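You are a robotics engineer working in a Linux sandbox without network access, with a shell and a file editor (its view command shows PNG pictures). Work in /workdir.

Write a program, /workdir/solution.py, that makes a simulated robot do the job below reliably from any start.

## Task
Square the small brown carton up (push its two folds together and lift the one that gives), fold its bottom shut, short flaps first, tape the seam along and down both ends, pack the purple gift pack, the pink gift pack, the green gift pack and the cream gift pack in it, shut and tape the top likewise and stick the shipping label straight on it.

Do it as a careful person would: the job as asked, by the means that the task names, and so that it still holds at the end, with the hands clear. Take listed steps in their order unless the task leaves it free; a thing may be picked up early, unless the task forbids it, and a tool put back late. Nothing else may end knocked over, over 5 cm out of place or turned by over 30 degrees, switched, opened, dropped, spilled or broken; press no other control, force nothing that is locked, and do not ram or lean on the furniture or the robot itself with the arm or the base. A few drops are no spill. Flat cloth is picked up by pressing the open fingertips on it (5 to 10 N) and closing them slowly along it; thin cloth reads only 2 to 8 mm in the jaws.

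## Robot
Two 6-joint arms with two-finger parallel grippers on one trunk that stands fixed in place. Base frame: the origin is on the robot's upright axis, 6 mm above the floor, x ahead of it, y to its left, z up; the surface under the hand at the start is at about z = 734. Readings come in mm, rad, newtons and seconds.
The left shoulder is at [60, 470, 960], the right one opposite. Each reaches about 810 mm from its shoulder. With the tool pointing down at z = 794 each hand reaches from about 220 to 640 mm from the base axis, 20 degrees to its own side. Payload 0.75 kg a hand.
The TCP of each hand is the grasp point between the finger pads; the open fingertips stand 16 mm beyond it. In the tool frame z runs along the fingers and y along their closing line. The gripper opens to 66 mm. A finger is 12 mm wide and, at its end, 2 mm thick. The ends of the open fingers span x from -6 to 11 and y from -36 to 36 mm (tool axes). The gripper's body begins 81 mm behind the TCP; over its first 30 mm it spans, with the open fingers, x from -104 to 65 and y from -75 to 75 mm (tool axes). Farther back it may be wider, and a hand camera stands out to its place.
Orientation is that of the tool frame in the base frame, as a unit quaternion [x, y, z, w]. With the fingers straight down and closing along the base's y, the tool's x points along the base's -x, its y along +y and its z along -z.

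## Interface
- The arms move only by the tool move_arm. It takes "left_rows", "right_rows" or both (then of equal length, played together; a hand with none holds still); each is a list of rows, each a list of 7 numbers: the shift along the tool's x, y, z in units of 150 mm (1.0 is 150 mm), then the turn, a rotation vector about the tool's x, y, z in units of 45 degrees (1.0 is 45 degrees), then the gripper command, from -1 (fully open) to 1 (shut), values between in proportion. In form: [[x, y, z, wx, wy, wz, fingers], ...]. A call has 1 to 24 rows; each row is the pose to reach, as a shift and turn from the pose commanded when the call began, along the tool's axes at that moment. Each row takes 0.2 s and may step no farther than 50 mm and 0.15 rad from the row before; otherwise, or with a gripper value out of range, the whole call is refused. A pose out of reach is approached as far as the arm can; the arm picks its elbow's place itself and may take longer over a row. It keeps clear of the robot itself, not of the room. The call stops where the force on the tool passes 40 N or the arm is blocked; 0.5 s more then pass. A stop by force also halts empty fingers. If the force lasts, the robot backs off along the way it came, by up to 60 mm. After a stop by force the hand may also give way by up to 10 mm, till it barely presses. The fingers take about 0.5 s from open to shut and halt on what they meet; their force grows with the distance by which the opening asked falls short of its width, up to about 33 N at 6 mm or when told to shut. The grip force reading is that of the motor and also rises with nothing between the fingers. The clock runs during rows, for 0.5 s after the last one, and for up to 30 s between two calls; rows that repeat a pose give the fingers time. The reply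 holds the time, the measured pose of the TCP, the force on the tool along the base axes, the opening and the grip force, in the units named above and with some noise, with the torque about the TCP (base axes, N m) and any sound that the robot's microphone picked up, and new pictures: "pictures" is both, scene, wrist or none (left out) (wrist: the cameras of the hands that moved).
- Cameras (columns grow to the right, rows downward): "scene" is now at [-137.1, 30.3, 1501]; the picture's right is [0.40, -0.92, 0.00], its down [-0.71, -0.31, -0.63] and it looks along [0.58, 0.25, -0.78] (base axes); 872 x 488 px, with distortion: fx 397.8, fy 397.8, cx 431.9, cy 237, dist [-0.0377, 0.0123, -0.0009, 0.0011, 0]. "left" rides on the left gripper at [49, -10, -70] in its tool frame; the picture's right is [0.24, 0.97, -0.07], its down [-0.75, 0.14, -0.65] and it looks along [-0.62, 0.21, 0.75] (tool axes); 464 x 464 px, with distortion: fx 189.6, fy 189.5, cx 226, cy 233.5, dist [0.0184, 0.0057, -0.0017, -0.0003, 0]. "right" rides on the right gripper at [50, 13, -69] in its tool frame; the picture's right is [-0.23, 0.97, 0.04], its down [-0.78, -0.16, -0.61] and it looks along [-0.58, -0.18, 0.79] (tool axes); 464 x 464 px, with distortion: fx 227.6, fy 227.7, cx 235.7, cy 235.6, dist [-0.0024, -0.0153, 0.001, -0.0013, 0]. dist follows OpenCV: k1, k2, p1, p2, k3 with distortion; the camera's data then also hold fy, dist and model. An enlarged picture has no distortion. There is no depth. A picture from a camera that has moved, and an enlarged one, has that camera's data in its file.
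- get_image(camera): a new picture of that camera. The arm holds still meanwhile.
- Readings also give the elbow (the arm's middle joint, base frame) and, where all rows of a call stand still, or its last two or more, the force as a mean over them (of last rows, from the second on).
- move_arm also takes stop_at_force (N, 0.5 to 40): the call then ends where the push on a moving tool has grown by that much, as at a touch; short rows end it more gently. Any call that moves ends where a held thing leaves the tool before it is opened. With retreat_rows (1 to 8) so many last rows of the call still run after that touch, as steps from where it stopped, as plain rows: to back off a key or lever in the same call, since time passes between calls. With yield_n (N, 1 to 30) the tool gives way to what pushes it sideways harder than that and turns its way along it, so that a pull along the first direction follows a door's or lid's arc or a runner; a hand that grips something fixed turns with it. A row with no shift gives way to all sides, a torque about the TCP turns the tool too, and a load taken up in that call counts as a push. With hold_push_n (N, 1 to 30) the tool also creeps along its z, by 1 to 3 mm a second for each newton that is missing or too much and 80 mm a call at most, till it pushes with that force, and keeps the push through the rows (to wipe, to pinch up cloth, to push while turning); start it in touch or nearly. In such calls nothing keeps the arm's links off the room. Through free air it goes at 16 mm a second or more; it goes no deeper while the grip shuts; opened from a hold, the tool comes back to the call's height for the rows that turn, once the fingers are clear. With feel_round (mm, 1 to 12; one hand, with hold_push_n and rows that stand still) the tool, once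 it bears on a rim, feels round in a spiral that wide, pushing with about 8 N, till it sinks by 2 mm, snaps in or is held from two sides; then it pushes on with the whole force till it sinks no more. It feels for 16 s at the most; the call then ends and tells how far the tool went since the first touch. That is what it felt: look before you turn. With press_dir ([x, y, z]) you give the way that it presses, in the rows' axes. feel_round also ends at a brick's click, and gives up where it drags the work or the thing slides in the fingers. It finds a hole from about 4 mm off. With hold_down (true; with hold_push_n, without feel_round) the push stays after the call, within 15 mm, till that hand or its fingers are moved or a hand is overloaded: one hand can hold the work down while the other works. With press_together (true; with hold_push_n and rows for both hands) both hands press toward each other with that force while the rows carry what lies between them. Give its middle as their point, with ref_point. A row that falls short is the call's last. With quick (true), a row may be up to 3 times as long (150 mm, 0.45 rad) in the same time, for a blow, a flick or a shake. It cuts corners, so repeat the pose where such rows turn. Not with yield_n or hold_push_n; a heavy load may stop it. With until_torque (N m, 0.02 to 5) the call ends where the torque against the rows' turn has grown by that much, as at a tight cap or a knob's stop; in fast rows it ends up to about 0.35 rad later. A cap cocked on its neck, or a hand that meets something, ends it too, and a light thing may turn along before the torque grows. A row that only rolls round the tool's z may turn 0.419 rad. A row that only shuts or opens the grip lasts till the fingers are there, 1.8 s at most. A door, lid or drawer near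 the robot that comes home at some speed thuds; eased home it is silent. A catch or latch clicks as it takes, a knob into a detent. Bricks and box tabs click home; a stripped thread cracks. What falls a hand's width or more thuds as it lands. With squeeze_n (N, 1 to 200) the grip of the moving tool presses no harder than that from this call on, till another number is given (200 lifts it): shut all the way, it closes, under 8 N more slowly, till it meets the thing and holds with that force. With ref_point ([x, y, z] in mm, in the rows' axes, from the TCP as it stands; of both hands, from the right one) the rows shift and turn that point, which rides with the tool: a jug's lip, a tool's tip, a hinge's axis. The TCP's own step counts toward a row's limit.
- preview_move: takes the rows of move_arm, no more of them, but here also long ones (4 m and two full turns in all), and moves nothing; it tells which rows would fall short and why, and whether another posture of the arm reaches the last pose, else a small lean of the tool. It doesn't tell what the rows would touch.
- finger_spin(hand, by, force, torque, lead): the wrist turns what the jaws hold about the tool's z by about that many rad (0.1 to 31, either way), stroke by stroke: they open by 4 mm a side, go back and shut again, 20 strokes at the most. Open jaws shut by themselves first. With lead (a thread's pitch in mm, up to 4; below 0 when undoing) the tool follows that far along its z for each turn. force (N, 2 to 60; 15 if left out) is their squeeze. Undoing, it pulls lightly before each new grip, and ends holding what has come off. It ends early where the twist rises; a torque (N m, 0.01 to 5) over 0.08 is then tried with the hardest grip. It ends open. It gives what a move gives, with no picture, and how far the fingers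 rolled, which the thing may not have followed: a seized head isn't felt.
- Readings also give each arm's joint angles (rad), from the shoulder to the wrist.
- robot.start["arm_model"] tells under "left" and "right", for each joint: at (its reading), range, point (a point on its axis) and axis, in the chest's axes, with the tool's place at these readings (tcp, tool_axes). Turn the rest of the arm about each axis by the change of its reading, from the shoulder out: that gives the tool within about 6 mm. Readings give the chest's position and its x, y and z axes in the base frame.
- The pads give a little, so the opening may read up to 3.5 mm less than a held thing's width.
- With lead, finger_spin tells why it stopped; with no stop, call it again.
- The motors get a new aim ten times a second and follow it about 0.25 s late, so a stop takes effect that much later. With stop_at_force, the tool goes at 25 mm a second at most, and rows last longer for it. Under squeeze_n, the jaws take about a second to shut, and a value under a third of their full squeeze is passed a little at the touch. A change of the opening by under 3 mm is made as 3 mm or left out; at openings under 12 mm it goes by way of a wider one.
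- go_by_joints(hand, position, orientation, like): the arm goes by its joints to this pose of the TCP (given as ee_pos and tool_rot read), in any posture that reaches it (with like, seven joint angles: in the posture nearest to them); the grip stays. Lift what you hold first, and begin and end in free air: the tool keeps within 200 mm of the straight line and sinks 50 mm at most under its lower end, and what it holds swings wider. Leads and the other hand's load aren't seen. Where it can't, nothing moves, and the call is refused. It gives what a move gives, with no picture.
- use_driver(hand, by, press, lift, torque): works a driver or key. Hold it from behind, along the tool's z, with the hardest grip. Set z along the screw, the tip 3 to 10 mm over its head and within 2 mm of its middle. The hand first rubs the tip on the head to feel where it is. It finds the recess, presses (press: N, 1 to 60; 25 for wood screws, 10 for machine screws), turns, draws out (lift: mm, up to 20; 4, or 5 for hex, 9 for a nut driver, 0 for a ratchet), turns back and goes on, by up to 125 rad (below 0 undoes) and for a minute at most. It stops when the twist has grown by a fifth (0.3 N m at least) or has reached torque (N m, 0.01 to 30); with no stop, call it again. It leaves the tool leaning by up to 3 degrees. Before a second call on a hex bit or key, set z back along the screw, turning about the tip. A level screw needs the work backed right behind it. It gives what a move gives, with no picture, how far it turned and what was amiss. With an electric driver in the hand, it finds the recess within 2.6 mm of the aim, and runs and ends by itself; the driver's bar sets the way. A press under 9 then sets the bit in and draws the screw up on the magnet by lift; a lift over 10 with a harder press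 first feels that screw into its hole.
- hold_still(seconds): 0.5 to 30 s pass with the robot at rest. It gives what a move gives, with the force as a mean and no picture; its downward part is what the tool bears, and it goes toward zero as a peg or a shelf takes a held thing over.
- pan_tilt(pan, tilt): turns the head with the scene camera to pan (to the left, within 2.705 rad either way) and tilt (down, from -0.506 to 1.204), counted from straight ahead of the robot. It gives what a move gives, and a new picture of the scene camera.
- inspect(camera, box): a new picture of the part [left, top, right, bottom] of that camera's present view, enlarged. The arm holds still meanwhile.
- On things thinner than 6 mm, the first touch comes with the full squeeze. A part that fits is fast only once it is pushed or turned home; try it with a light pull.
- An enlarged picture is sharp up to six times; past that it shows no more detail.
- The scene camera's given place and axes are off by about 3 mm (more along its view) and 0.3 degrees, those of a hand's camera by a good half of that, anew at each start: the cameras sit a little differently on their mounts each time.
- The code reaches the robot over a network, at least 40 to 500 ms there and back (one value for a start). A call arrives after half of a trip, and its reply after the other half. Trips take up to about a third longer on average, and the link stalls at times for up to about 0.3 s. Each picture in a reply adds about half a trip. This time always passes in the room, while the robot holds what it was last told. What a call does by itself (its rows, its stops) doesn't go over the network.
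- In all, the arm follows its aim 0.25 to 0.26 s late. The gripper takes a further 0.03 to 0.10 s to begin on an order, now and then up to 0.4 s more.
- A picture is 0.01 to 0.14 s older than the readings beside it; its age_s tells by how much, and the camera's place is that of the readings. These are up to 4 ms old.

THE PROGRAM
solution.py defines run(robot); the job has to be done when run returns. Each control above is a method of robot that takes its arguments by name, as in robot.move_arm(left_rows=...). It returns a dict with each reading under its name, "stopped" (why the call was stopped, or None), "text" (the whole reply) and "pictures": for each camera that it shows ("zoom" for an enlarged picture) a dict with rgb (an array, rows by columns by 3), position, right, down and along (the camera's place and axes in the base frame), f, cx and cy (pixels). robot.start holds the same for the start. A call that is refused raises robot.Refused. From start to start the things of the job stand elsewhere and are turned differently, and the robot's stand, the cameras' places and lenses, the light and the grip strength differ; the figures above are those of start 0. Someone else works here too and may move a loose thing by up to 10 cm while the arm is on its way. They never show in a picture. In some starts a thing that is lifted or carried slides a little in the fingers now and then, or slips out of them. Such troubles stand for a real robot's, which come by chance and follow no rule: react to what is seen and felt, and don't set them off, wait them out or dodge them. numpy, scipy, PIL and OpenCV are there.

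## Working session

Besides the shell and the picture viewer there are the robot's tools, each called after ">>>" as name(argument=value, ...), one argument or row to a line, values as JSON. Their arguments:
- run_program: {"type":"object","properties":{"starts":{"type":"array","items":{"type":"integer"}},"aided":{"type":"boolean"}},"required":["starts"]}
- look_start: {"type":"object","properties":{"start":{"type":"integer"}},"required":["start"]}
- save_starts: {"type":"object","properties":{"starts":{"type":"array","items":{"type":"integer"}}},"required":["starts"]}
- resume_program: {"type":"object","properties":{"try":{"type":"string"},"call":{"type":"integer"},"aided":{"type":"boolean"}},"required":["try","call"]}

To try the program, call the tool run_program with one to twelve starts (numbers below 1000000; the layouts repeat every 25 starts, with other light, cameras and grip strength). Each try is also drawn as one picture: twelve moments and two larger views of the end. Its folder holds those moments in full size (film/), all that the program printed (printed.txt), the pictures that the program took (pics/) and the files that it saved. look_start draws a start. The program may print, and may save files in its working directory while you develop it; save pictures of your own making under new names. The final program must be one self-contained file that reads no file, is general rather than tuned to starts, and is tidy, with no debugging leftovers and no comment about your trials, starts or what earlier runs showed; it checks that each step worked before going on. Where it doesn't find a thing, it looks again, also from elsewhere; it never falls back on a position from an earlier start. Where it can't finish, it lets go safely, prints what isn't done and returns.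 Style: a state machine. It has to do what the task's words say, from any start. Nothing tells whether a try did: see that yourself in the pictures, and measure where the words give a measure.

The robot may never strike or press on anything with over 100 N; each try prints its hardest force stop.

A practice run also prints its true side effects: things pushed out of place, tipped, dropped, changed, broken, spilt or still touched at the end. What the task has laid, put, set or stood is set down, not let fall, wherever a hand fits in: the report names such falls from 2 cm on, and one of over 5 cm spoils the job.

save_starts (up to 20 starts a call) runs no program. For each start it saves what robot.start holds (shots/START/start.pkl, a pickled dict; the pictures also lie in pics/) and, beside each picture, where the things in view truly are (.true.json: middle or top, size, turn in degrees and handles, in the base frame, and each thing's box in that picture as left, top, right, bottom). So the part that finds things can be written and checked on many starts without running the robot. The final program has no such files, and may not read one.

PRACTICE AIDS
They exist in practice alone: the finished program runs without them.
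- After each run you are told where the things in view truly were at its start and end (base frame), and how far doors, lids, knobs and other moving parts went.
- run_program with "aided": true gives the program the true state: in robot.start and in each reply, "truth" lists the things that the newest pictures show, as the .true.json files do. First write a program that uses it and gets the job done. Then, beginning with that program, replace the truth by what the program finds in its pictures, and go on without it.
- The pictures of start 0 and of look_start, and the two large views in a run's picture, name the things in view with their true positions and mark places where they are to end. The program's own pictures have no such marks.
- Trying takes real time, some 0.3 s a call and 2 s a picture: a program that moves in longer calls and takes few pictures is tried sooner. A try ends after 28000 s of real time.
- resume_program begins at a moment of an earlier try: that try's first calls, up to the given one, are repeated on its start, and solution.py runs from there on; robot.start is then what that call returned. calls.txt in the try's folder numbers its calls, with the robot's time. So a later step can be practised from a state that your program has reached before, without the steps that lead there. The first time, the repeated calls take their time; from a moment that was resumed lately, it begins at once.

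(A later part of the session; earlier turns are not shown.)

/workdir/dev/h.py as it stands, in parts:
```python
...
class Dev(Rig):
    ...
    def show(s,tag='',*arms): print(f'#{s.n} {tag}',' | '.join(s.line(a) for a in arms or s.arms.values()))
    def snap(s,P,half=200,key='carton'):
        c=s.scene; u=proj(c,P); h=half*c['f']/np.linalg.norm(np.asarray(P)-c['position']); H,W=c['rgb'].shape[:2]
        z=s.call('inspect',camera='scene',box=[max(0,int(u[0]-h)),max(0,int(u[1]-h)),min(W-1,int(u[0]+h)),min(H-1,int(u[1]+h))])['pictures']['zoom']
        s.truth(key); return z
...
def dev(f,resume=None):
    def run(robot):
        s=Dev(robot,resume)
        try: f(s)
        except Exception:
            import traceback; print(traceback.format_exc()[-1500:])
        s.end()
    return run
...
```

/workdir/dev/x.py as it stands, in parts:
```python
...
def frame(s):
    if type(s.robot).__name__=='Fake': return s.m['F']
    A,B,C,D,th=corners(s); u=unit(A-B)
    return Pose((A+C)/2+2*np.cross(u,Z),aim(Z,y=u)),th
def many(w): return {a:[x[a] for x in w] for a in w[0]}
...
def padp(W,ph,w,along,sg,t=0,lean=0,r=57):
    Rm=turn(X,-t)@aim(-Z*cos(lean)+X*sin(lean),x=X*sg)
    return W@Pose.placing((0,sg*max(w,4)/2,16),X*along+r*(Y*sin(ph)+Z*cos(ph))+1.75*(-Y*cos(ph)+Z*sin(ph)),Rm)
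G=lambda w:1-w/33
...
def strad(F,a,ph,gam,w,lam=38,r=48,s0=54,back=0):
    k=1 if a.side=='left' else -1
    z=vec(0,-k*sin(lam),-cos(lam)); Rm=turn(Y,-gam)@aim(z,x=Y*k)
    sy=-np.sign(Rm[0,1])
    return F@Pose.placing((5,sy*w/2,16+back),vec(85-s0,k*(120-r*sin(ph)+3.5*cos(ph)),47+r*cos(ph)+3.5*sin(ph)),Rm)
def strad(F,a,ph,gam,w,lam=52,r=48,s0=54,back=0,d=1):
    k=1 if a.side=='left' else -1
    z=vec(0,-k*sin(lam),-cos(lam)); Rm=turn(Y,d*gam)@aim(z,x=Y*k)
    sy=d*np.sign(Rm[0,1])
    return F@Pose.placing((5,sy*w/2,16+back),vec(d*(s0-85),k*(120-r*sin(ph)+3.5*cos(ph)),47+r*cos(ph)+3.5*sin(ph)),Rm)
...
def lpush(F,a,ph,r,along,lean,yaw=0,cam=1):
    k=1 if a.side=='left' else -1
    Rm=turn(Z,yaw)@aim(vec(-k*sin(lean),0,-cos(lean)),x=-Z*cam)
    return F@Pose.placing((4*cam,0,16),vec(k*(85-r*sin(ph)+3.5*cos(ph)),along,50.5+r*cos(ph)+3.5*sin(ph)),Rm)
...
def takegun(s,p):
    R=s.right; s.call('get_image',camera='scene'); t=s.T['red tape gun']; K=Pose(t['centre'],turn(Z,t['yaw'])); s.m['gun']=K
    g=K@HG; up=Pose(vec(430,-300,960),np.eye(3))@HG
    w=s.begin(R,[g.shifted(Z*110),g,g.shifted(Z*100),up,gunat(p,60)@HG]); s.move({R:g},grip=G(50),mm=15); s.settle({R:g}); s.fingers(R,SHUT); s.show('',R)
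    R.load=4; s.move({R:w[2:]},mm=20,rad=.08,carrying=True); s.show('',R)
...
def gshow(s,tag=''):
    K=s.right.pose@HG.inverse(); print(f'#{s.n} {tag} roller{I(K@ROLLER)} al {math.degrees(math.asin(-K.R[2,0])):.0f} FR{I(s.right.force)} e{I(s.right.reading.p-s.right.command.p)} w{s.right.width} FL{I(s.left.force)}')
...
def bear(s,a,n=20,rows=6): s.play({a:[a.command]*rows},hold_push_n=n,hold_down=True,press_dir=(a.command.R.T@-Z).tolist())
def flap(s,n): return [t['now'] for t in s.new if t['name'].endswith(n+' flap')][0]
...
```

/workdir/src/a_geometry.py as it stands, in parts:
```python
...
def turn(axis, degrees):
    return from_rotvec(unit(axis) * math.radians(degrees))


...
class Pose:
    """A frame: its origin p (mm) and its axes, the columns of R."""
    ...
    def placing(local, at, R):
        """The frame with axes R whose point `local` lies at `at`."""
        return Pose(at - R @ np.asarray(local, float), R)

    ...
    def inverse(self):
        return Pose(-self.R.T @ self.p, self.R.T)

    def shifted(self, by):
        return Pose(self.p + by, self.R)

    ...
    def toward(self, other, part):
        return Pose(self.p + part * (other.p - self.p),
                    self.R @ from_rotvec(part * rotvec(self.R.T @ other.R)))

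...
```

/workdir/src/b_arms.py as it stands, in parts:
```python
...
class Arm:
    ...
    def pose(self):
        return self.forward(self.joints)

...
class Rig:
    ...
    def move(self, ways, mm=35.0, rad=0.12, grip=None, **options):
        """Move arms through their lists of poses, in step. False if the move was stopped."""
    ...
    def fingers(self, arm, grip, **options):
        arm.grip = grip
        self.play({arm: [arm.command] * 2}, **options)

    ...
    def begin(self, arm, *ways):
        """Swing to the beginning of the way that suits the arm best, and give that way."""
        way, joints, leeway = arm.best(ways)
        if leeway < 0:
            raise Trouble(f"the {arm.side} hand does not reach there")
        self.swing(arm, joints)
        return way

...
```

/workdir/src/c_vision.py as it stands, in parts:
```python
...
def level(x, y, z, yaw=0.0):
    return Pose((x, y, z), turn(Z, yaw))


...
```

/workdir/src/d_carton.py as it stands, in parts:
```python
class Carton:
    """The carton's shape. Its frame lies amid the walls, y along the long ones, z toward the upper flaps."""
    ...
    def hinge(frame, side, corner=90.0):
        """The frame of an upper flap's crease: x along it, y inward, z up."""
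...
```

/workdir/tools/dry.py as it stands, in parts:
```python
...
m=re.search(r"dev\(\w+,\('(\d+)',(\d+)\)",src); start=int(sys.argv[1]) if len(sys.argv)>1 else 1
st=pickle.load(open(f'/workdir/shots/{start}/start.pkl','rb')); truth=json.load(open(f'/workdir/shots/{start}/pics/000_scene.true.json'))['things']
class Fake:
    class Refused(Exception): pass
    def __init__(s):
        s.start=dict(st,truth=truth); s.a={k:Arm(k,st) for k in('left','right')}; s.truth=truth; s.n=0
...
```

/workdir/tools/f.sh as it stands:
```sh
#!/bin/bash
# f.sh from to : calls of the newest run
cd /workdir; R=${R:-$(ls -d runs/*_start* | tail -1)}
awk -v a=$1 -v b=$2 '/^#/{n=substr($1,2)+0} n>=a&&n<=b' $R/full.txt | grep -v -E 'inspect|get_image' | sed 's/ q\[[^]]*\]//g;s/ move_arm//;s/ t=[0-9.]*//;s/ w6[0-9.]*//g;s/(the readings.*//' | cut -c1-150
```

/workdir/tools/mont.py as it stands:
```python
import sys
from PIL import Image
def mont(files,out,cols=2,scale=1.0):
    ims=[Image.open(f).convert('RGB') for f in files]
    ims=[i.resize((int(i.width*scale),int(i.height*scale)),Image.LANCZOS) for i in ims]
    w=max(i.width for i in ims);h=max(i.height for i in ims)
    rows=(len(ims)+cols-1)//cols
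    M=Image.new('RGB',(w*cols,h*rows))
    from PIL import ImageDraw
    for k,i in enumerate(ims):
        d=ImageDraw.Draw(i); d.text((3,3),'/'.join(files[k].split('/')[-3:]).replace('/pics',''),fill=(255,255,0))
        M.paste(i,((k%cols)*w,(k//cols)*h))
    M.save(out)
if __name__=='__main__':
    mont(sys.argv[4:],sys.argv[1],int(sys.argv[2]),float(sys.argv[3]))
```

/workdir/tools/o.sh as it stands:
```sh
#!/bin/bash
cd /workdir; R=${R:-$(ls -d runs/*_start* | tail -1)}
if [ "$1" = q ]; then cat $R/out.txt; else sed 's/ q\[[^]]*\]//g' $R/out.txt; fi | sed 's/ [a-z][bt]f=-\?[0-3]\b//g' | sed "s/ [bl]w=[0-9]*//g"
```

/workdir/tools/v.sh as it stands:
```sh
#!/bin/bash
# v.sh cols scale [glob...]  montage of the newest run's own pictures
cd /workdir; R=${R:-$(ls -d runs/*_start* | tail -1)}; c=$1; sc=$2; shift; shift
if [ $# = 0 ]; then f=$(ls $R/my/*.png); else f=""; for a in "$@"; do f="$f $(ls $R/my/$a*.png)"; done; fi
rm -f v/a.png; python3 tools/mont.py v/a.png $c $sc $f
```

```bash
cd /workdir && tools/o.sh; ls runs/051_start1/my; tools/v.sh 2 1.0; cat tools/dry.py; cat tools/k.py
```

```text
#92  l p[370,47,914] e[-1,5,-8] F[-4,3,3] w65.9 | r p[375,-93,940] e[3,7,4] F[2,0,20] w65.9
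#93 TRUTH [ [403,-149,872] yaw 0.0 tilt 90] fbf=90 lbf=90 rbf=90 rw=88
#95  l p[374,-2,985] e[4,8,-6] F[-3,10,2] w65.9 | r p[375,-94,936] e[4,6,0] F[-2,-2,22] w65.9
#96 TRUTH [ [404,-174,868] yaw 0.0 tilt 89] bbf=17 fbf=90 ftf=17 lbf=90 rbf=90 rw=88
Traceback (most recent call last):
  File "/workdir/dev/h.py", line 55, in run
    try: f(s)
         ~^^^
  File "solution.py", line 4, in f
    longs(s); takegun(s,vec(520,-200,980)); gshow(s); s.snap(vec(408,-55,872))
    ~~~~~^^^
  File "/workdir/dev/x.py", line 358, in longs
    assert s.move({L:[PL(15,70),PL(30,70),PL(45,70)]},mm=5); s.show(); s.snap(M); assert flap(s,'back '+end)>25
                                                                                         ^^^^^^^^^^^^^^^^^^^^^^
AssertionError

093_zoom.json
093_zoom.png
096_zoom.json
096_zoom.png
"""kinematic dry run of solution.py (dev scripts): catches python errors and reach problems"""
import sys,os,re,pickle,json,glob,tempfile,importlib.util
sys.path.insert(0,'/workdir/dev'); import h; from h import *
src=open('/workdir/solution.py').read()
m=re.search(r"dev\(\w+,\('(\d+)',(\d+)\)",src); start=int(sys.argv[1]) if len(sys.argv)>1 else 1
st=pickle.load(open(f'/workdir/shots/{start}/start.pkl','rb')); truth=json.load(open(f'/workdir/shots/{start}/pics/000_scene.true.json'))['things']
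class Fake:
    class Refused(Exception): pass
    def __init__(s):
        s.start=dict(st,truth=truth); s.a={k:Arm(k,st) for k in('left','right')}; s.truth=truth; s.n=0
        if m:
            d=pickle.loads(pickle.load(open(glob.glob(f'/workdir/runs/{m[1]}*/log.pkl')[0],'rb'))[int(m[2])]); s.a=d['arms']; s.truth=d['new']; s.start['truth']=[]; s.n=int(m[2])
    def rep(s,pic=None):
        s.n+=1; r=dict(stopped=None,text='time_s',pictures={},truth=s.truth,time_s=0)
        for k,a in s.a.items():
            r.update({k+'_ee_pos':a.command.p,k+'_tool_rot':Rotation.from_matrix(a.command.R).as_quat(),k+'_joint angles':np.insert(a.motors,2,0),k+'_force':[0,0,0],k+'_width':a.width,k+'_wrist_torque':[0,0,0]})
        if pic: r['pictures'][pic]=st['pictures']['scene']
        return r
    def move_arm(s,**k):
        for n,a in s.a.items():
            c=a.command; bad=None
            for row in k.get(n+'_rows',[]):
                a.command=c@Pose(np.array(row[:3])*150,from_rotvec(np.array(row[3:6])*math.pi/4)); q=a.solve(a.command,a.motors)
                if min((q-a.LOW).min(),(a.HIGH-q).min())<0 or np.abs(q-a.motors).max()>.9: bad=q
                a.motors=q; a.width=max(3,33-33*row[6])
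            if bad is not None: print(f'DRY #{s.n+1} {n} limit {I(np.degrees(bad))}',file=sys.__stdout__)
        return s.rep()
    def go_by_joints(s,hand,position,orientation,like=None):
        a=s.a[hand]; a.command=Pose(position,Rotation.from_quat(orientation).as_matrix()); a.motors=a.solve(a.command,a.motors if like is None else np.delete(like,2)); return s.rep()
    def hold_still(s,**k): return s.rep()
    def pan_tilt(s,**k): return s.rep('scene')
    def get_image(s,camera): return s.rep(camera)
    def inspect(s,**k): return s.rep('zoom')
os.chdir(tempfile.mkdtemp()); g={}; exec(compile(src,'solution.py','exec'),g); g['run'](Fake())
sys.stdout=sys.__stdout__; o=open('out.txt').read()
print(o[o.index('Traceback'):] if 'Traceback' in o else 'dry ok')
if os.environ.get('V'): print('\n'.join(l for l in o.split('\n') if 'TRUTH' not in l))
import shutil; shutil.rmtree(os.getcwd())
import sys; sys.path.insert(0,'/workdir/dev')
from x import *
st=pickle.load(open('/workdir/shots/1/start.pkl','rb')); L,R=Arm('left',st),Arm('right',st)
def q(a,p): return ' '.join(I(np.degrees(x)) for x in a.postures(p))+' d%.0f'%np.linalg.norm(p.p-200*p.R[:,2]-a.shoulder)
def jac(a,q):
    P=a.forward(q); J=[]
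    for j in range(6):
        Q=a.forward(q+np.eye(6)[j]*1e-5); J.append(np.r_[(Q.p-P.p)/1000,rotvec(Q.R@P.R.T)]/1e-5)
    return np.array(J).T
def states(run,a=0,b=9999):
    log=pickle.load(open(glob.glob(f'/workdir/runs/{run}*/log.pkl')[0],'rb'))
    return [(k,pickle.loads(v)) for k,v in sorted(log.items()) if a<=k<=b]
```

View /workdir/v/a.png

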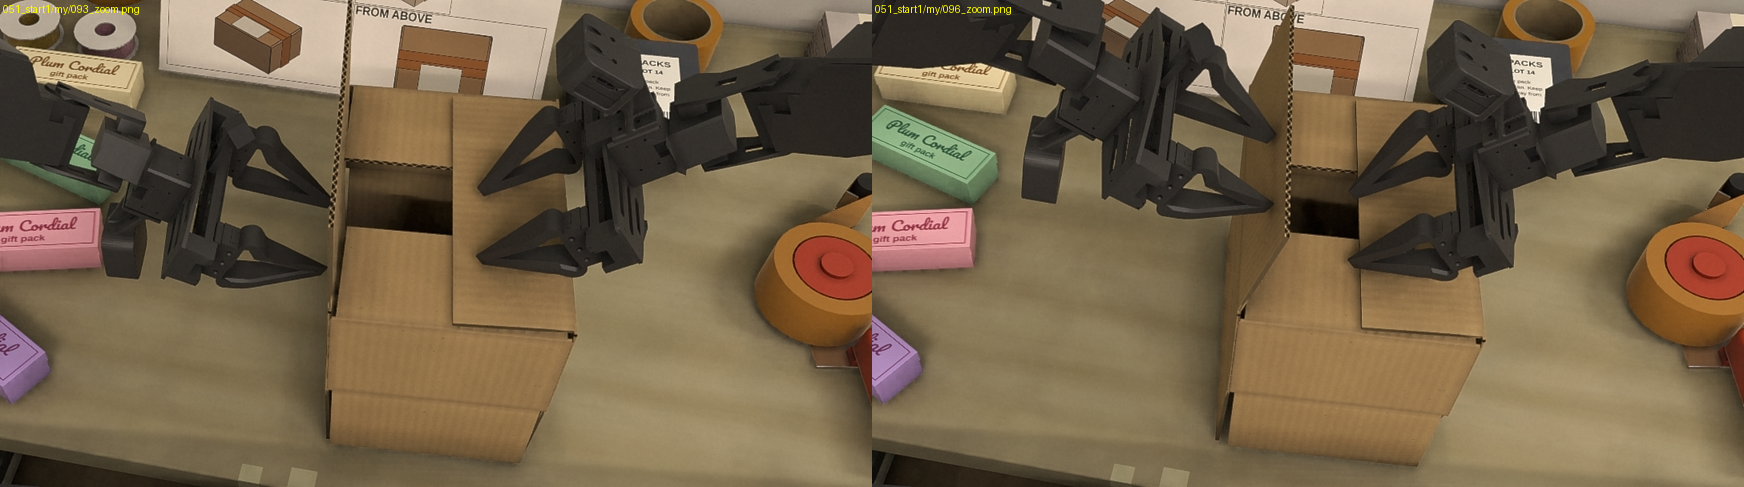

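View /workdir/start0/pics/000_scene.png

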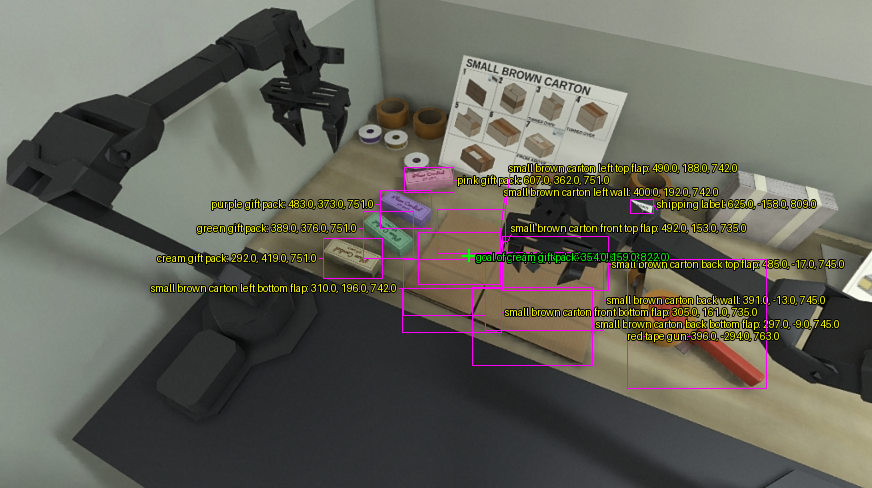

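```bash
cd /workdir && cat >> dev/x.py <<'EOF'
def rcorner(F,ph,r,along,lean,sg=1):
    Rm=aim(vec(sin(lean),0,-cos(lean)),x=Y*sg); k=np.sign(Rm[0,1])
    return F@Pose.placing((2,k*34,16),vec(-(85-r*sin(ph)+3.5*cos(ph)),along,50.5+r*cos(ph)+3.5*sin(ph)),Rm)
def longs(s,M,end='bottom'):
    L,R=s.left,s.right; F,th=frame(s); F1=Pose(M,turn(Z,90))
    def grip(F,r,k): return padp(Carton.hinge(F,'back',th),0,0,30,k,0,-30,r)
    ways=[[grip(F,130,k),grip(F,50,k),grip(F.toward(F1,.5),52,k),grip(F1,50,k),grip(F1,130,k)] for k in(1,-1)]
    s.move({L:L.pose.shifted(Z*90),R:R.pose.shifted(-Y*150)}); w=s.begin(L,*ways); s.move({L:w[1]},grip=G(40),mm=15); s.fingers(L,SHUT); s.show('',L); assert 1<L.width<5
    s.move({L:w[2:4]},mm=12,rad=.08); s.snap(M); s.m['F']=F1,th; F,th=frame(s)
    PL=lambda ph,r=66,lean=None:lpush(F,L,ph,r,0,lean or 55,0,-1)
    PR=lambda ph,r,lean:rcorner(F,ph,r,0,lean)
    s.begin(R,[PR(20,62,55).shifted(-Y*60+Z*30),PR(20,62,55),PR(90,58,20)])
    s.move({R:PR(25,62,55)},mm=15,grip=OPEN)
    assert s.move({R:[PR(45,60,45),PR(60,58,35),PR(75,56,27),PR(94,58,20)]},mm=5); bear(s,R,15); s.show(); s.snap(M); assert flap(s,'front '+end)>85
    s.fingers(L,OPEN); s.move({L:[w[4],w[4].shifted(Y*100)]})
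    s.begin(L,[PL(0).shifted(Y*70),PL(0),PL(90)]); s.move({L:PL(-8,70)},mm=15)
    assert s.move({L:[PL(15,70),PL(30,70),PL(45,70)]},mm=5); s.show(); s.snap(M); assert flap(s,'back '+end)>25
    s.move({L:[PL(60,70),PL(78,70),PL(84,80,60),PL(86,100,65),PL(93,100,65)]},mm=6); bear(s,L); s.show()
    s.move({R:R.pose.shifted(Z*60-Y*120)}); s.snap(M); assert flap(s,'front '+end)>85
EOF
cat > solution.py <<'EOF'
import sys; sys.path.insert(0,'/workdir/dev')
from x import *
def f(s):
    longs(s,vec(408,-55,872)); takegun(s,vec(520,-200,980)); gshow(s); s.snap(vec(408,-55,872))
run=dev(f,('048',77))
EOF
python3 tools/dry.py
```

```text
Traceback (most recent call last):
  File "/workdir/dev/h.py", line 55, in run
    try: f(s)
         ~^^^
  File "solution.py", line 4, in f
    longs(s,vec(408,-55,872)); takegun(s,vec(520,-200,980)); gshow(s); s.snap(vec(408,-55,872))
    ~~~~~^^^^^^^^^^^^^^^^^^^^
  File "/workdir/dev/x.py", line 374, in longs
    assert s.move({R:[PR(45,60,45),PR(60,58,35),PR(75,56,27),PR(94,58,20)]},mm=5); bear(s,R,15); s.show(); s.snap(M); assert flap(s,'front '+end)>85
                                                                                                                             ^^^^^^^^^^^^^^^^^^^^^^^
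AssertionError
```

>>> resume_program(
  try="048_start1",
  call=77,
  aided=true,
)

```text
start 1: the program ran to its end; ended at 141 s after 9 calls; force stops 1, the hardest at 40 N; side effects: order carton back bottom is still touched; order carton front bottom is still touched; picture: runs/052_start1/film.png
truly, at the start (base frame, mm): small brown carton middle [378.0, 60.0, 737.0], turned -99.0 degrees; purple gift pack middle [364.0, 347.0, 752.0], turned -127.0 degrees; small brown carton inside top [334.0, 67.0, 824.0], turned -99.0 degrees; pink gift pack middle [479.0, 327.0, 752.0], turned -82.0 degrees; green gift pack middle [597.0, 325.0, 752.0], turned -115.0 degrees; cream gift pack middle [710.0, 328.0, 752.0], turned -96.0 degrees; shipping label middle [672.0, -265.0, 811.0], turned -93.0 degrees; small brown carton back wall middle [352.0, -108.0, 747.0], turned to 178.0 degrees (shut 90.0, open 0.0); small brown carton back bottom flap middle [260.0, -94.0, 747.0], turned to 0.0 degrees (shut 90.0, open 0.0); small brown carton back top flap middle [445.0, -122.0, 747.0], turned to 0.0 degrees (shut 90.0, open 0.0); small brown carton left wall middle [383.0, 95.0, 744.0], turned to 2.0 degrees (shut 90.0, open 0.0); small brown carton front bottom flap middle [285.0, 74.0, 737.0], turned to 0.0 degrees (shut 90.0, open 0.0); small brown carton front top flap middle [471.0, 46.0, 737.0], turned to 0.0 degrees (shut 90.0, open 0.0); small brown carton left bottom flap middle [294.0, 108.0, 744.0], turned to 0.0 degrees (shut 90.0, open 0.0); small brown carton left top flap middle [472.0, 81.0, 744.0], turned to 0.0 degrees (shut 90.0, open 0.0); red tape gun middle [443.0, -438.0, 765.0], turned 4.0 degrees
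truly, at the end (base frame, mm): small brown carton middle [416.0, -128.0, 872.0], turned 2.0 degrees; purple gift pack middle [364.0, 347.0, 752.0], turned -127.0 degrees; small brown carton inside top [413.0, -41.0, 917.0], turned 2.0 degrees; pink gift pack middle [479.0, 327.0, 752.0], turned -82.0 degrees; green gift pack middle [597.0, 325.0, 752.0], turned -115.0 degrees; cream gift pack middle [710.0, 328.0, 752.0], turned -96.0 degrees; shipping label middle [672.0, -265.0, 811.0], turned -93.0 degrees; small brown carton front bottom flap middle [415.0, -100.0, 956.0], turned to 39.9 degrees (shut 90.0, open 0.0); small brown carton back bottom flap middle [416.0, 45.0, 966.0], turned to 1.4 degrees (shut 90.0, open 0.0); small brown carton left bottom flap middle [338.0, -45.0, 920.0], turned to 88.6 degrees (shut 90.0, open 0.0); small brown carton back wall middle [416.0, 46.0, 872.0], turned to 92.2 degrees (shut 90.0, open 0.0); small brown carton right bottom flap middle [495.0, -36.0, 923.0], turned to 83.7 degrees (shut 90.0, open 0.0); small brown carton left wall middle [295.0, -45.0, 872.0], turned to 87.7 degrees (shut 90.0, open 0.0); small brown carton right wall middle [538.0, -36.0, 872.0], turned to 87.7 degrees (shut 90.0, open 0.0); small brown carton front top flap middle [417.0, -131.0, 778.0], turned to -4.3 degrees (shut 90.0, open 0.0); small brown carton back top flap middle [416.0, 42.0, 778.0], turned to 4.8 degrees (shut 90.0, open 0.0)
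truly, parts that move: small brown carton back wall turns from 90 (shut) to 0 (open) degrees: 178 at the start, 88.2 to 178 on the way, 92.2 at the end; small brown carton back bottom flap turns from 90 (shut) to 0 (open) degrees: 0 at the start, -4.3 to 1.4 on the way, 1.4 at the end; small brown carton back top flap turns from 90 (shut) to 0 (open) degrees: 0 at the start, 0 to 4.8 on the way, 4.8 at the end; small brown carton left wall turns from 90 (shut) to 0 (open) degrees: 2 at the start, 2 to 91.8 on the way, 87.7 at the end; small brown carton front bottom flap turns from 90 (shut) to 0 (open) degrees: 0 at the start, -0.8 to 70.1 on the way, 39.9 at the end; small brown carton front top flap turns from 90 (shut) to 0 (open) degrees: 0 at the start, -4.3 to 0.9 on the way, -4.3 at the end; small brown carton left bottom flap turns from 90 (shut) to 0 (open) degrees: 0 at the start, 0 to 98.1 on the way, 88.6 at the end; small brown carton left top flap turns from 90 (shut) to 0 (open) degrees: 0 at the start, 0 to 0 on the way, -0 at the end
```

```bash
cd /workdir && tools/o.sh; tools/v.sh 3 0.6
```

```text
#81  l p[478,50,981] e[1,1,-28] F[7,-5,0] w2.6
#83 TRUTH [ [401,-142,872] yaw 0.0 tilt 90] fbf=34 lbf=88 rbf=82 rw=88
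#86   !! ['stopped in row 11 (right hand): the force on the tool passed its limit at 40 N (the readings are from after the stop); the commanded pose is now the measured one']
Traceback (most recent call last):
  File "/workdir/dev/h.py", line 55, in run
    try: f(s)
         ~^^^
  File "solution.py", line 4, in f
    longs(s,vec(408,-55,872)); takegun(s,vec(520,-200,980)); gshow(s); s.snap(vec(408,-55,872))
    ~~~~~^^^^^^^^^^^^^^^^^^^^
  File "/workdir/dev/x.py", line 374, in longs
    assert s.move({R:[PR(45,60,45),PR(60,58,35),PR(75,56,27),PR(94,58,20)]},mm=5); bear(s,R,15); s.show(); s.snap(M); assert flap(s,'front '+end)>85
           ~~~~~~^^^^^^^^^^^^^^^^^^^^^^^^^^^^^^^^^^^^^^^^^^^^^^^^^^^^^^^^^^^^^^^^
AssertionError
```

View /workdir/v/a.png

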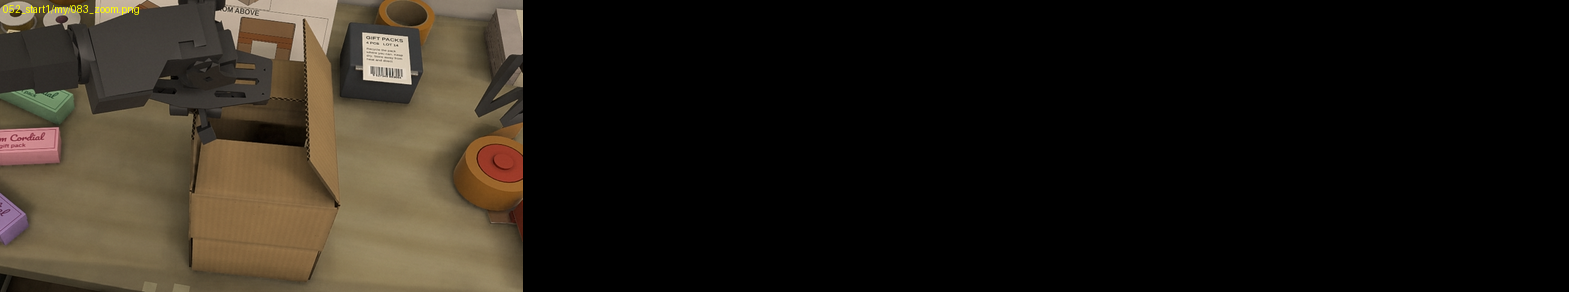

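```bash
cd /workdir && tools/f.sh 80 90; ls runs/052_start1/film; R=runs/051_start1 tools/f.sh 87 93
```

```text
#80 l p[479,50,983] e[-1,0,-83] F[9,-6,2] w40.0
#81 l p[478,50,981] e[1,1,-28] F[7,-5,0] w2.6
#82 l p[371,30,981] e[-100,-19,-18] F[-3,8,-2] w2.2
#84 go_by_joints r p[408,-216,978] e[41,90,-36] F[6,1,-1]
#85 r p[405,-150,958] e[-1,64,-35] F[-5,-3,0]
#86 r p[419,-130,969] e[6,22,6] F[3,-1,6]
   !! ['stopped in row 11 (right hand): the force on the tool passed its limit at 40 N 
00_79s.png
01_86s.png
02_94s.png
03_94s.png
04_101s.png
05_111s.png
06_118s.png
07_126s.png
08_134s.png
09_134s.png
10_141s.png
11_141s.png
#87 l p[372,132,1056] e[1,100,-14] F[3,-7,2]
#88 go_by_joints l p[368,113,992] e[-16,-28,-87] F[3,-2,1]
#89 go_by_joints r p[371,-201,1015] e[4,105,2] F[7,2,0]
#90 l p[371,49,915] e[-2,-69,-83] F[-3,7,2] r p[369,-121,992] e[1,78,-37] F[-5,-6,1]
#91 r p[371,-98,941] e[1,18,-58] F[0,1,9]
#92 r p[375,-93,940] e[3,7,4] F[2,0,20]
```

View /workdir/runs/052_start1/film.png

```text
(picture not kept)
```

```bash
cd /workdir
R=runs/048_start1 tools/o.sh q | head -30
```

```text
#59 TRUTH [ [292,14,872] yaw -89.0 tilt 90] lbf=90 rbf=95 rw=88
#61 TRUTH [ [291,14,872] yaw -89.0 tilt 90] lbf=49 rbf=48 rw=87
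#66  l p[315,95,927] e[-1,-1,5] F[0,-1,6] w65.9 q[41,9,122,80,37,-112] | r p[318,-75,927] e[0,3,5] F[1,2,7] w65.9 q[42,12,118,78,38,-110]
#67 TRUTH [ [294,15,872] yaw -89.0 tilt 90] lbf=98 rbf=105 rw=88
#68  l p[345,95,958] e[2,0,11] F[-2,4,15] w64.4 q[30,28,94,69,81,-62] | r p[344,-75,958] e[-1,-1,11] F[-9,-7,14] w65.1 q[32,31,89,68,83,-60]
#69 TRUTH [ [300,15,872] yaw -89.0 tilt 90] fbf=27 lbf=98 rbf=98 rw=88
#70  l p[353,96,948] e[4,1,13] F[-2,6,18] w38.5 q[29,30,93,68,81,-63] | r p[354,-74,948] e[0,0,14] F[-8,-7,17] w38.9 q[32,34,87,68,83,-59]
#71 TRUTH [ [304,15,872] yaw -89.0 tilt 90] fbf=44 lbf=89 rbf=88 rw=88
#72  l p[357,95,938] e[3,1,14] F[-2,7,18] w14.8 q[29,32,91,68,82,-63] | r p[360,-73,938] e[0,1,15] F[-9,-8,15] w15.2 q[31,35,86,68,83,-62]
#73 TRUTH [ [308,15,871] yaw -89.0 tilt 90] bbf=-4 fbf=70 lbf=89 rbf=88 rw=88
#75 TRUTH [ [306,15,872] yaw -89.0 tilt 90] fbf=36 lbf=93 rbf=95 rw=88
#77 TRUTH [ [306,15,872] yaw -89.0 tilt 90] fbf=34 lbf=88 rbf=83 rw=88
#81  l p[479,50,981] e[1,1,-28] F[9,-8,2] w2.6 q[38,37,55,24,71,-56]
#83 TRUTH [ [401,-142,873] yaw 0.0 tilt 90] fbf=34 lbf=88 rbf=82 rw=88
#86 TRUTH [ [401,-142,872] yaw 0.0 tilt 90] fbf=34 lbf=88 rbf=82 rw=88
#91   !! ['stopped in row 8 (right hand): the force on the tool passed its limit at 40 N (the readings are from after the stop); the commanded pose is now the measured one']
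#91  l p[380,55,992] e[0,0,0] F[1,2,0] w65.9 q[39,14,100,62,44,89] | r p[372,-110,982] e[0,0,0] F[-1,-2,1] w65.9 q[34,9,110,62,46,-96]
#92 TRUTH [ [408,-132,872] yaw 0.0 tilt 90] bbf=6 fbf=38 lbf=88 rbf=84 rw=88
#93  l p[366,-8,987] e[1,3,9] F[-3,8,4] w65.9 q[46,21,93,65,39,92] | r p[374,-113,980] e[2,-3,-1] F[0,-4,1] w65.9 q[33,9,110,62,46,-96]
#94 TRUTH [ [410,-144,872] yaw 1.0 tilt 90] bbf=43 fbf=46 ftf=4 lbf=87 rbf=87 rw=90
#96  l p[365,-64,927] e[1,-6,-4] F[-2,3,14] w65.9 q[49,34,91,99,37,61] | r p[373,-112,981] e[1,-2,-1] F[1,-4,0] w65.9 q[33,8,110,62,46,-96]
#98 TRUTH [ [410,-153,872] yaw 1.0 tilt 90] bbf=90 fbf=36 ftf=6 lbf=90 rbf=90 rw=90
```

```bash
cd /workdir && cat >> dev/x.py <<'EOF'
def nearest(a,*ps): return min(ps,key=lambda p:a.pose.gap(p)[1])
def nip(F,side,ph,r,along,lean,sg=1):
    """pinch of a flap; hinge frame: x along, y inward, z up"""
    return Carton.hinge(F,side)@Pose(R=turn(X,-ph))@Pose.placing((2,0,16),vec(along,0,r),aim(-Z*cos(lean)+X*sin(lean),x=X*sg))
def corner(F,side,ph,r,along,lean,sg=1):
    Rm=aim(vec(0,sin(lean),-cos(lean)),x=X*sg)
    return Carton.hinge(F,side)@Pose.placing((2,np.sign(Rm[1,1])*34,16),vec(along,r*sin(ph)-3.5*cos(ph)+1.75,r*cos(ph)+3.5*sin(ph)),Rm)
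def tips(F,side,ph,r,along,lean,cam=1):
    return Carton.hinge(F,side)@Pose.placing((4*cam,0,16),vec(along,r*sin(ph)-3.5*cos(ph)+1.75,r*cos(ph)+3.5*sin(ph)),aim(vec(0,sin(lean),-cos(lean)),x=-Z*cam))
def carry(s,M,ph=66):
    L,R=s.left,s.right; F,th=frame(s); F1=Pose(M,turn(Z,-90))
    g=nearest(R,*[nip(F,'front',ph,58,82,-48,k) for k in(1,-1)]); print('gap',R.pose.gap(g))
    s.move({R:g},ease=SHUT,mm=4,rad=.06); s.show(); s.snap(M); assert 1<R.width<6
    p=L.pose; up=p.R[:,1]*np.sign(p.R[2,1])
    s.move({L:p.shifted(up*12)},ease=G(34),mm=4); s.move({L:p.shifted(up*12-p.R[:,2]*110)},mm=15); s.snap(M)
    F,th=frame(s); H=F.inverse()@R.pose
    s.move({R:[F.toward(F1,k/4)@H for k in(1,2,3,4)]},mm=12,rad=.08); s.show(); s.snap(M); s.m['F']=F1,th
def longs(s,end='bottom'):
    L,R=s.left,s.right; F,th=frame(s); M=F.p
    ws=[[corner(F,'front',40,62,-50,35,k).shifted(Z*50+Y*40),corner(F,'front',50,56,-50,35,k),corner(F,'front',66,56,-50,30,k),corner(F,'front',94,58,-50,20,k)] for k in(1,-1)]
    w=s.begin(L,*ws); s.move({L:w[1]},grip=OPEN,mm=15); s.move({L:w[2]},mm=5)
    s.fingers(R,G(20)); s.move({R:R.pose@Pose(-Z*90)},mm=15); s.snap(M)
    assert s.move({L:w[3]},mm=5); bear(s,L,15); s.show(); s.snap(M)
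    PR=lambda ph,r=70:tips(F,'back',ph,r,-30,50)
    s.move({R:R.pose.shifted(-Y*200+Z*40)},grip=OPEN); s.begin(R,[PR(0).shifted(-Y*60),PR(0),PR(90)]); s.move({R:PR(-8)},mm=15)
    assert s.move({R:[PR(15),PR(30),PR(45)]},mm=5); s.show(); s.snap(M)
    assert s.move({R:[PR(60),PR(78),PR(94)]},mm=5); s.show(); s.snap(M)
EOF
cat > solution.py <<'EOF'
import sys; sys.path.insert(0,'/workdir/dev')
from x import *
def f(s):
    s.m['F']=level(393,15,872,1),88
    carry(s,vec(408,-55,872)); longs(s)
run=dev(f,('048',73))
EOF
V=1 python3 tools/dry.py
```

```text
DRY #79 right limit [71,14,124,231,42,-138]
DRY #84 right limit [71,14,124,231,42,-138]
DRY #85 right limit [82,-1,138,242,48,-143]
DRY #90 right limit [58,-57,166,255,17,-174]
dry ok
gap (np.float64(18.135909040706974), np.float64(0.2452807625504563))
#74  l p[354,94,924] e[0,0,0] F[0,0,0] w14.8 q[30,34,91,67,81,-63] | r p[374,-78,954] e[0,0,0] F[0,0,0] w3 q[29,40,78,71,92,-49]
#79  l p[408,177,980] e[0,0,0] F[0,0,0] w34.0 q[18,31,84,61,95,-59] | r p[315,-32,958] e[0,0,0] F[0,0,0] w3 q[72,15,124,229,43,-139]
#88  l p[460,7,928] e[0,0,0] F[0,0,0] w66.0 q[45,47,44,14,75,43] | r p[247,-88,992] e[0,0,0] F[0,0,0] w20.0 q[82,0,138,240,49,-145]
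#93  l p[460,7,928] e[0,0,0] F[0,0,0] w66.0 q[45,47,44,14,75,43] | r p[380,-99,992] e[0,0,0] F[0,0,0] w66.0 q[34,10,104,58,48,-90]
#95  l p[460,7,928] e[0,0,0] F[0,0,0] w66.0 q[45,47,44,14,75,43] | r p[378,-78,934] e[0,0,0] F[0,0,0] w66.0 q[37,18,106,66,42,-99]
```

```bash
cd /workdir && cat >> dev/x.py <<'EOF'
def trap(s,M1):
    L,R=s.left,s.right; F,th=frame(s); M=F.p; F1=Pose(M1,turn(Z,-90))
    P=lambda *x,F=F,**k:{a:strad(F,a,*x,r=44,s0=56,**k) for a in(L,R)}
    s.move({L:L.pose.shifted(Y*80),R:R.pose.shifted(-Y*80)},grip=OPEN)
    for a in(L,R): s.begin(a,[P(30,0,66,back=90)[a],P(96,0,66)[a],P(96,66,10)[a]]+[P(96,66,10,F=F1)[a]]*(a is R))
    s.move(P(35,0,66),mm=15)
    s.move(many([P(p,0,66) for p in(50,65,80,97,104)]),mm=6)
    s.move(many([P(104,g,66,52-g/12) for g in(18,36,54)]),mm=6,rad=.06)
    s.move(P(104,54,24,47.5),ease=G(24),mm=2,rad=.06); s.show(); s.snap(M)
EOF
cat > solution.py <<'EOF'
import sys; sys.path.insert(0,'/workdir/dev')
from x import *
def f(s):
    M=vec(408,-55,872); trap(s,M); carry(s,M); longs(s)
run=dev(f,('048',61))
EOF
python3 tools/dry.py
```

```text
dry ok
```

>>> resume_program(
  try="048_start1",
  call=61,
  aided=true,
)

```text
start 1: the program ran to its end; ended at 152 s after 31 calls; force stops 0; side effects: order carton is still touched; picture: runs/053_start1/film.png
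truly, at the start (base frame, mm): small brown carton middle [378.0, 60.0, 737.0], turned -99.0 degrees; purple gift pack middle [364.0, 347.0, 752.0], turned -127.0 degrees; small brown carton inside top [334.0, 67.0, 824.0], turned -99.0 degrees; pink gift pack middle [479.0, 327.0, 752.0], turned -82.0 degrees; green gift pack middle [597.0, 325.0, 752.0], turned -115.0 degrees; cream gift pack middle [710.0, 328.0, 752.0], turned -96.0 degrees; shipping label middle [672.0, -265.0, 811.0], turned -93.0 degrees; small brown carton back wall middle [352.0, -108.0, 747.0], turned to 178.0 degrees (shut 90.0, open 0.0); small brown carton back bottom flap middle [260.0, -94.0, 747.0], turned to 0.0 degrees (shut 90.0, open 0.0); small brown carton back top flap middle [445.0, -122.0, 747.0], turned to 0.0 degrees (shut 90.0, open 0.0); small brown carton left wall middle [383.0, 95.0, 744.0], turned to 2.0 degrees (shut 90.0, open 0.0); small brown carton front bottom flap middle [285.0, 74.0, 737.0], turned to 0.0 degrees (shut 90.0, open 0.0); small brown carton front top flap middle [471.0, 46.0, 737.0], turned to 0.0 degrees (shut 90.0, open 0.0); small brown carton left bottom flap middle [294.0, 108.0, 744.0], turned to 0.0 degrees (shut 90.0, open 0.0); small brown carton left top flap middle [472.0, 81.0, 744.0], turned to 0.0 degrees (shut 90.0, open 0.0); red tape gun middle [443.0, -438.0, 765.0], turned 4.0 degrees
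truly, at the end (base frame, mm): small brown carton middle [385.0, -32.0, 872.0], turned -173.0 degrees; purple gift pack middle [364.0, 347.0, 752.0], turned -127.0 degrees; small brown carton inside top [396.0, -118.0, 917.0], turned -173.0 degrees; pink gift pack middle [479.0, 327.0, 752.0], turned -82.0 degrees; green gift pack middle [597.0, 325.0, 752.0], turned -115.0 degrees; cream gift pack middle [710.0, 328.0, 752.0], turned -96.0 degrees; shipping label middle [672.0, -265.0, 811.0], turned -93.0 degrees; small brown carton front bottom flap middle [387.0, -47.0, 963.0], turned to 21.1 degrees (shut 90.0, open 0.0); small brown carton left bottom flap middle [479.0, -109.0, 928.0], turned to 77.5 degrees (shut 90.0, open 0.0); small brown carton right bottom flap middle [321.0, -126.0, 920.0], turned to 88.2 degrees (shut 90.0, open 0.0); small brown carton back bottom flap middle [414.0, -203.0, 966.0], turned to 0.2 degrees (shut 90.0, open 0.0); small brown carton left wall middle [520.0, -102.0, 872.0], turned to 92.1 degrees (shut 90.0, open 0.0); small brown carton back wall middle [414.0, -203.0, 872.0], turned to 87.9 degrees (shut 90.0, open 0.0); small brown carton right wall middle [279.0, -133.0, 872.0], turned to 92.1 degrees (shut 90.0, open 0.0); small brown carton front top flap middle [385.0, -29.0, 778.0], turned to -4.0 degrees (shut 90.0, open 0.0); small brown carton left top flap middle [520.0, -102.0, 782.0], turned to -0.0 degrees (shut 90.0, open 0.0)
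truly, parts that move: small brown carton back wall turns from 90 (shut) to 0 (open) degrees: 178 at the start, 87.9 to 178 on the way, 87.9 at the end; small brown carton back bottom flap turns from 90 (shut) to 0 (open) degrees: 0 at the start, -8.8 to 0.3 on the way, 0.2 at the end; small brown carton back top flap turns from 90 (shut) to 0 (open) degrees: 0 at the start, 0 to 1.3 on the way, 1.3 at the end; small brown carton left wall turns from 90 (shut) to 0 (open) degrees: 2 at the start, 2 to 92.1 on the way, 92.1 at the end; small brown carton front bottom flap turns from 90 (shut) to 0 (open) degrees: 0 at the start, -0.8 to 57.7 on the way, 21.1 at the end; small brown carton front top flap turns from 90 (shut) to 0 (open) degrees: 0 at the start, -5.1 to 0 on the way, -4 at the end; small brown carton left bottom flap turns from 90 (shut) to 0 (open) degrees: 0 at the start, 0 to 96.4 on the way, 77.5 at the end; small brown carton left top flap turns from 90 (shut) to 0 (open) degrees: 0 at the start, 0 to 0 on the way, -0 at the end
```

```bash
cd /workdir && tools/o.sh; tools/v.sh 3 0.6
```

```text
#68  l p[355,95,941] e[0,-1,10] F[-4,5,15] w21.8 | r p[357,-73,941] e[-2,1,11] F[-6,-5,13] w23.7
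#69 TRUTH [ [305,14,872] yaw -88.0 tilt 90] fbf=57 lbf=89 rbf=88 rw=88
gap (np.float64(19.875103779419547), np.float64(0.23030094791882239))
#70  l p[357,93,943] e[2,-3,12] F[-1,1,18] w21.8 | r p[373,-76,955] e[-2,4,1] F[-6,0,6] w3.3
#71 TRUTH [ [319,9,875] yaw -86.0 tilt 92] bbf=-8 fbf=54 lbf=89 rbf=86 rw=88
#74 TRUTH [ [318,9,885] yaw -86.0 tilt 94] bbf=-9 fbf=57 lbf=89 rbf=86 rw=88
#75  l p[408,177,992] e[-1,-2,-5] F[-7,2,-1] w33.7 | r p[324,-18,957] e[2,-1,7] F[0,-6,12] w4.4
#76 TRUTH [ [427,37,896] yaw -174.0 tilt 90] bbf=-6 fbf=55 lbf=89 rbf=86 rw=88
#82 TRUTH [ [371,-14,872] yaw -165.0 tilt 90] fbf=28 lbf=81 rbf=88 rw=92
#84  l p[476,19,924] e[2,1,-27] F[3,-1,9] w65.9 | r p[254,-72,969] e[1,1,-15] F[2,6,-4] w19.6
#85 TRUTH [ [383,-34,872] yaw -171.0 tilt 90] fbf=26 lbf=80 rbf=88 rw=92
#89  l p[477,16,923] e[4,-2,-29] F[5,-4,16] w65.9 | r p[407,-100,1014] e[-2,-3,-2] F[-7,-8,4] w65.9
#90 TRUTH [ [388,-54,872] yaw -162.0 tilt 90] fbf=21 ftf=-4 lbf=78 rbf=88 rw=92
#91  l p[478,17,921] e[5,-1,-31] F[4,-2,13] w65.9 | r p[407,-78,956] e[2,-2,-2] F[0,1,3] w65.9
#92 TRUTH [ [385,-32,872] yaw -173.0 tilt 90] fbf=21 ftf=-4 lbf=78 rbf=88 rw=92
```

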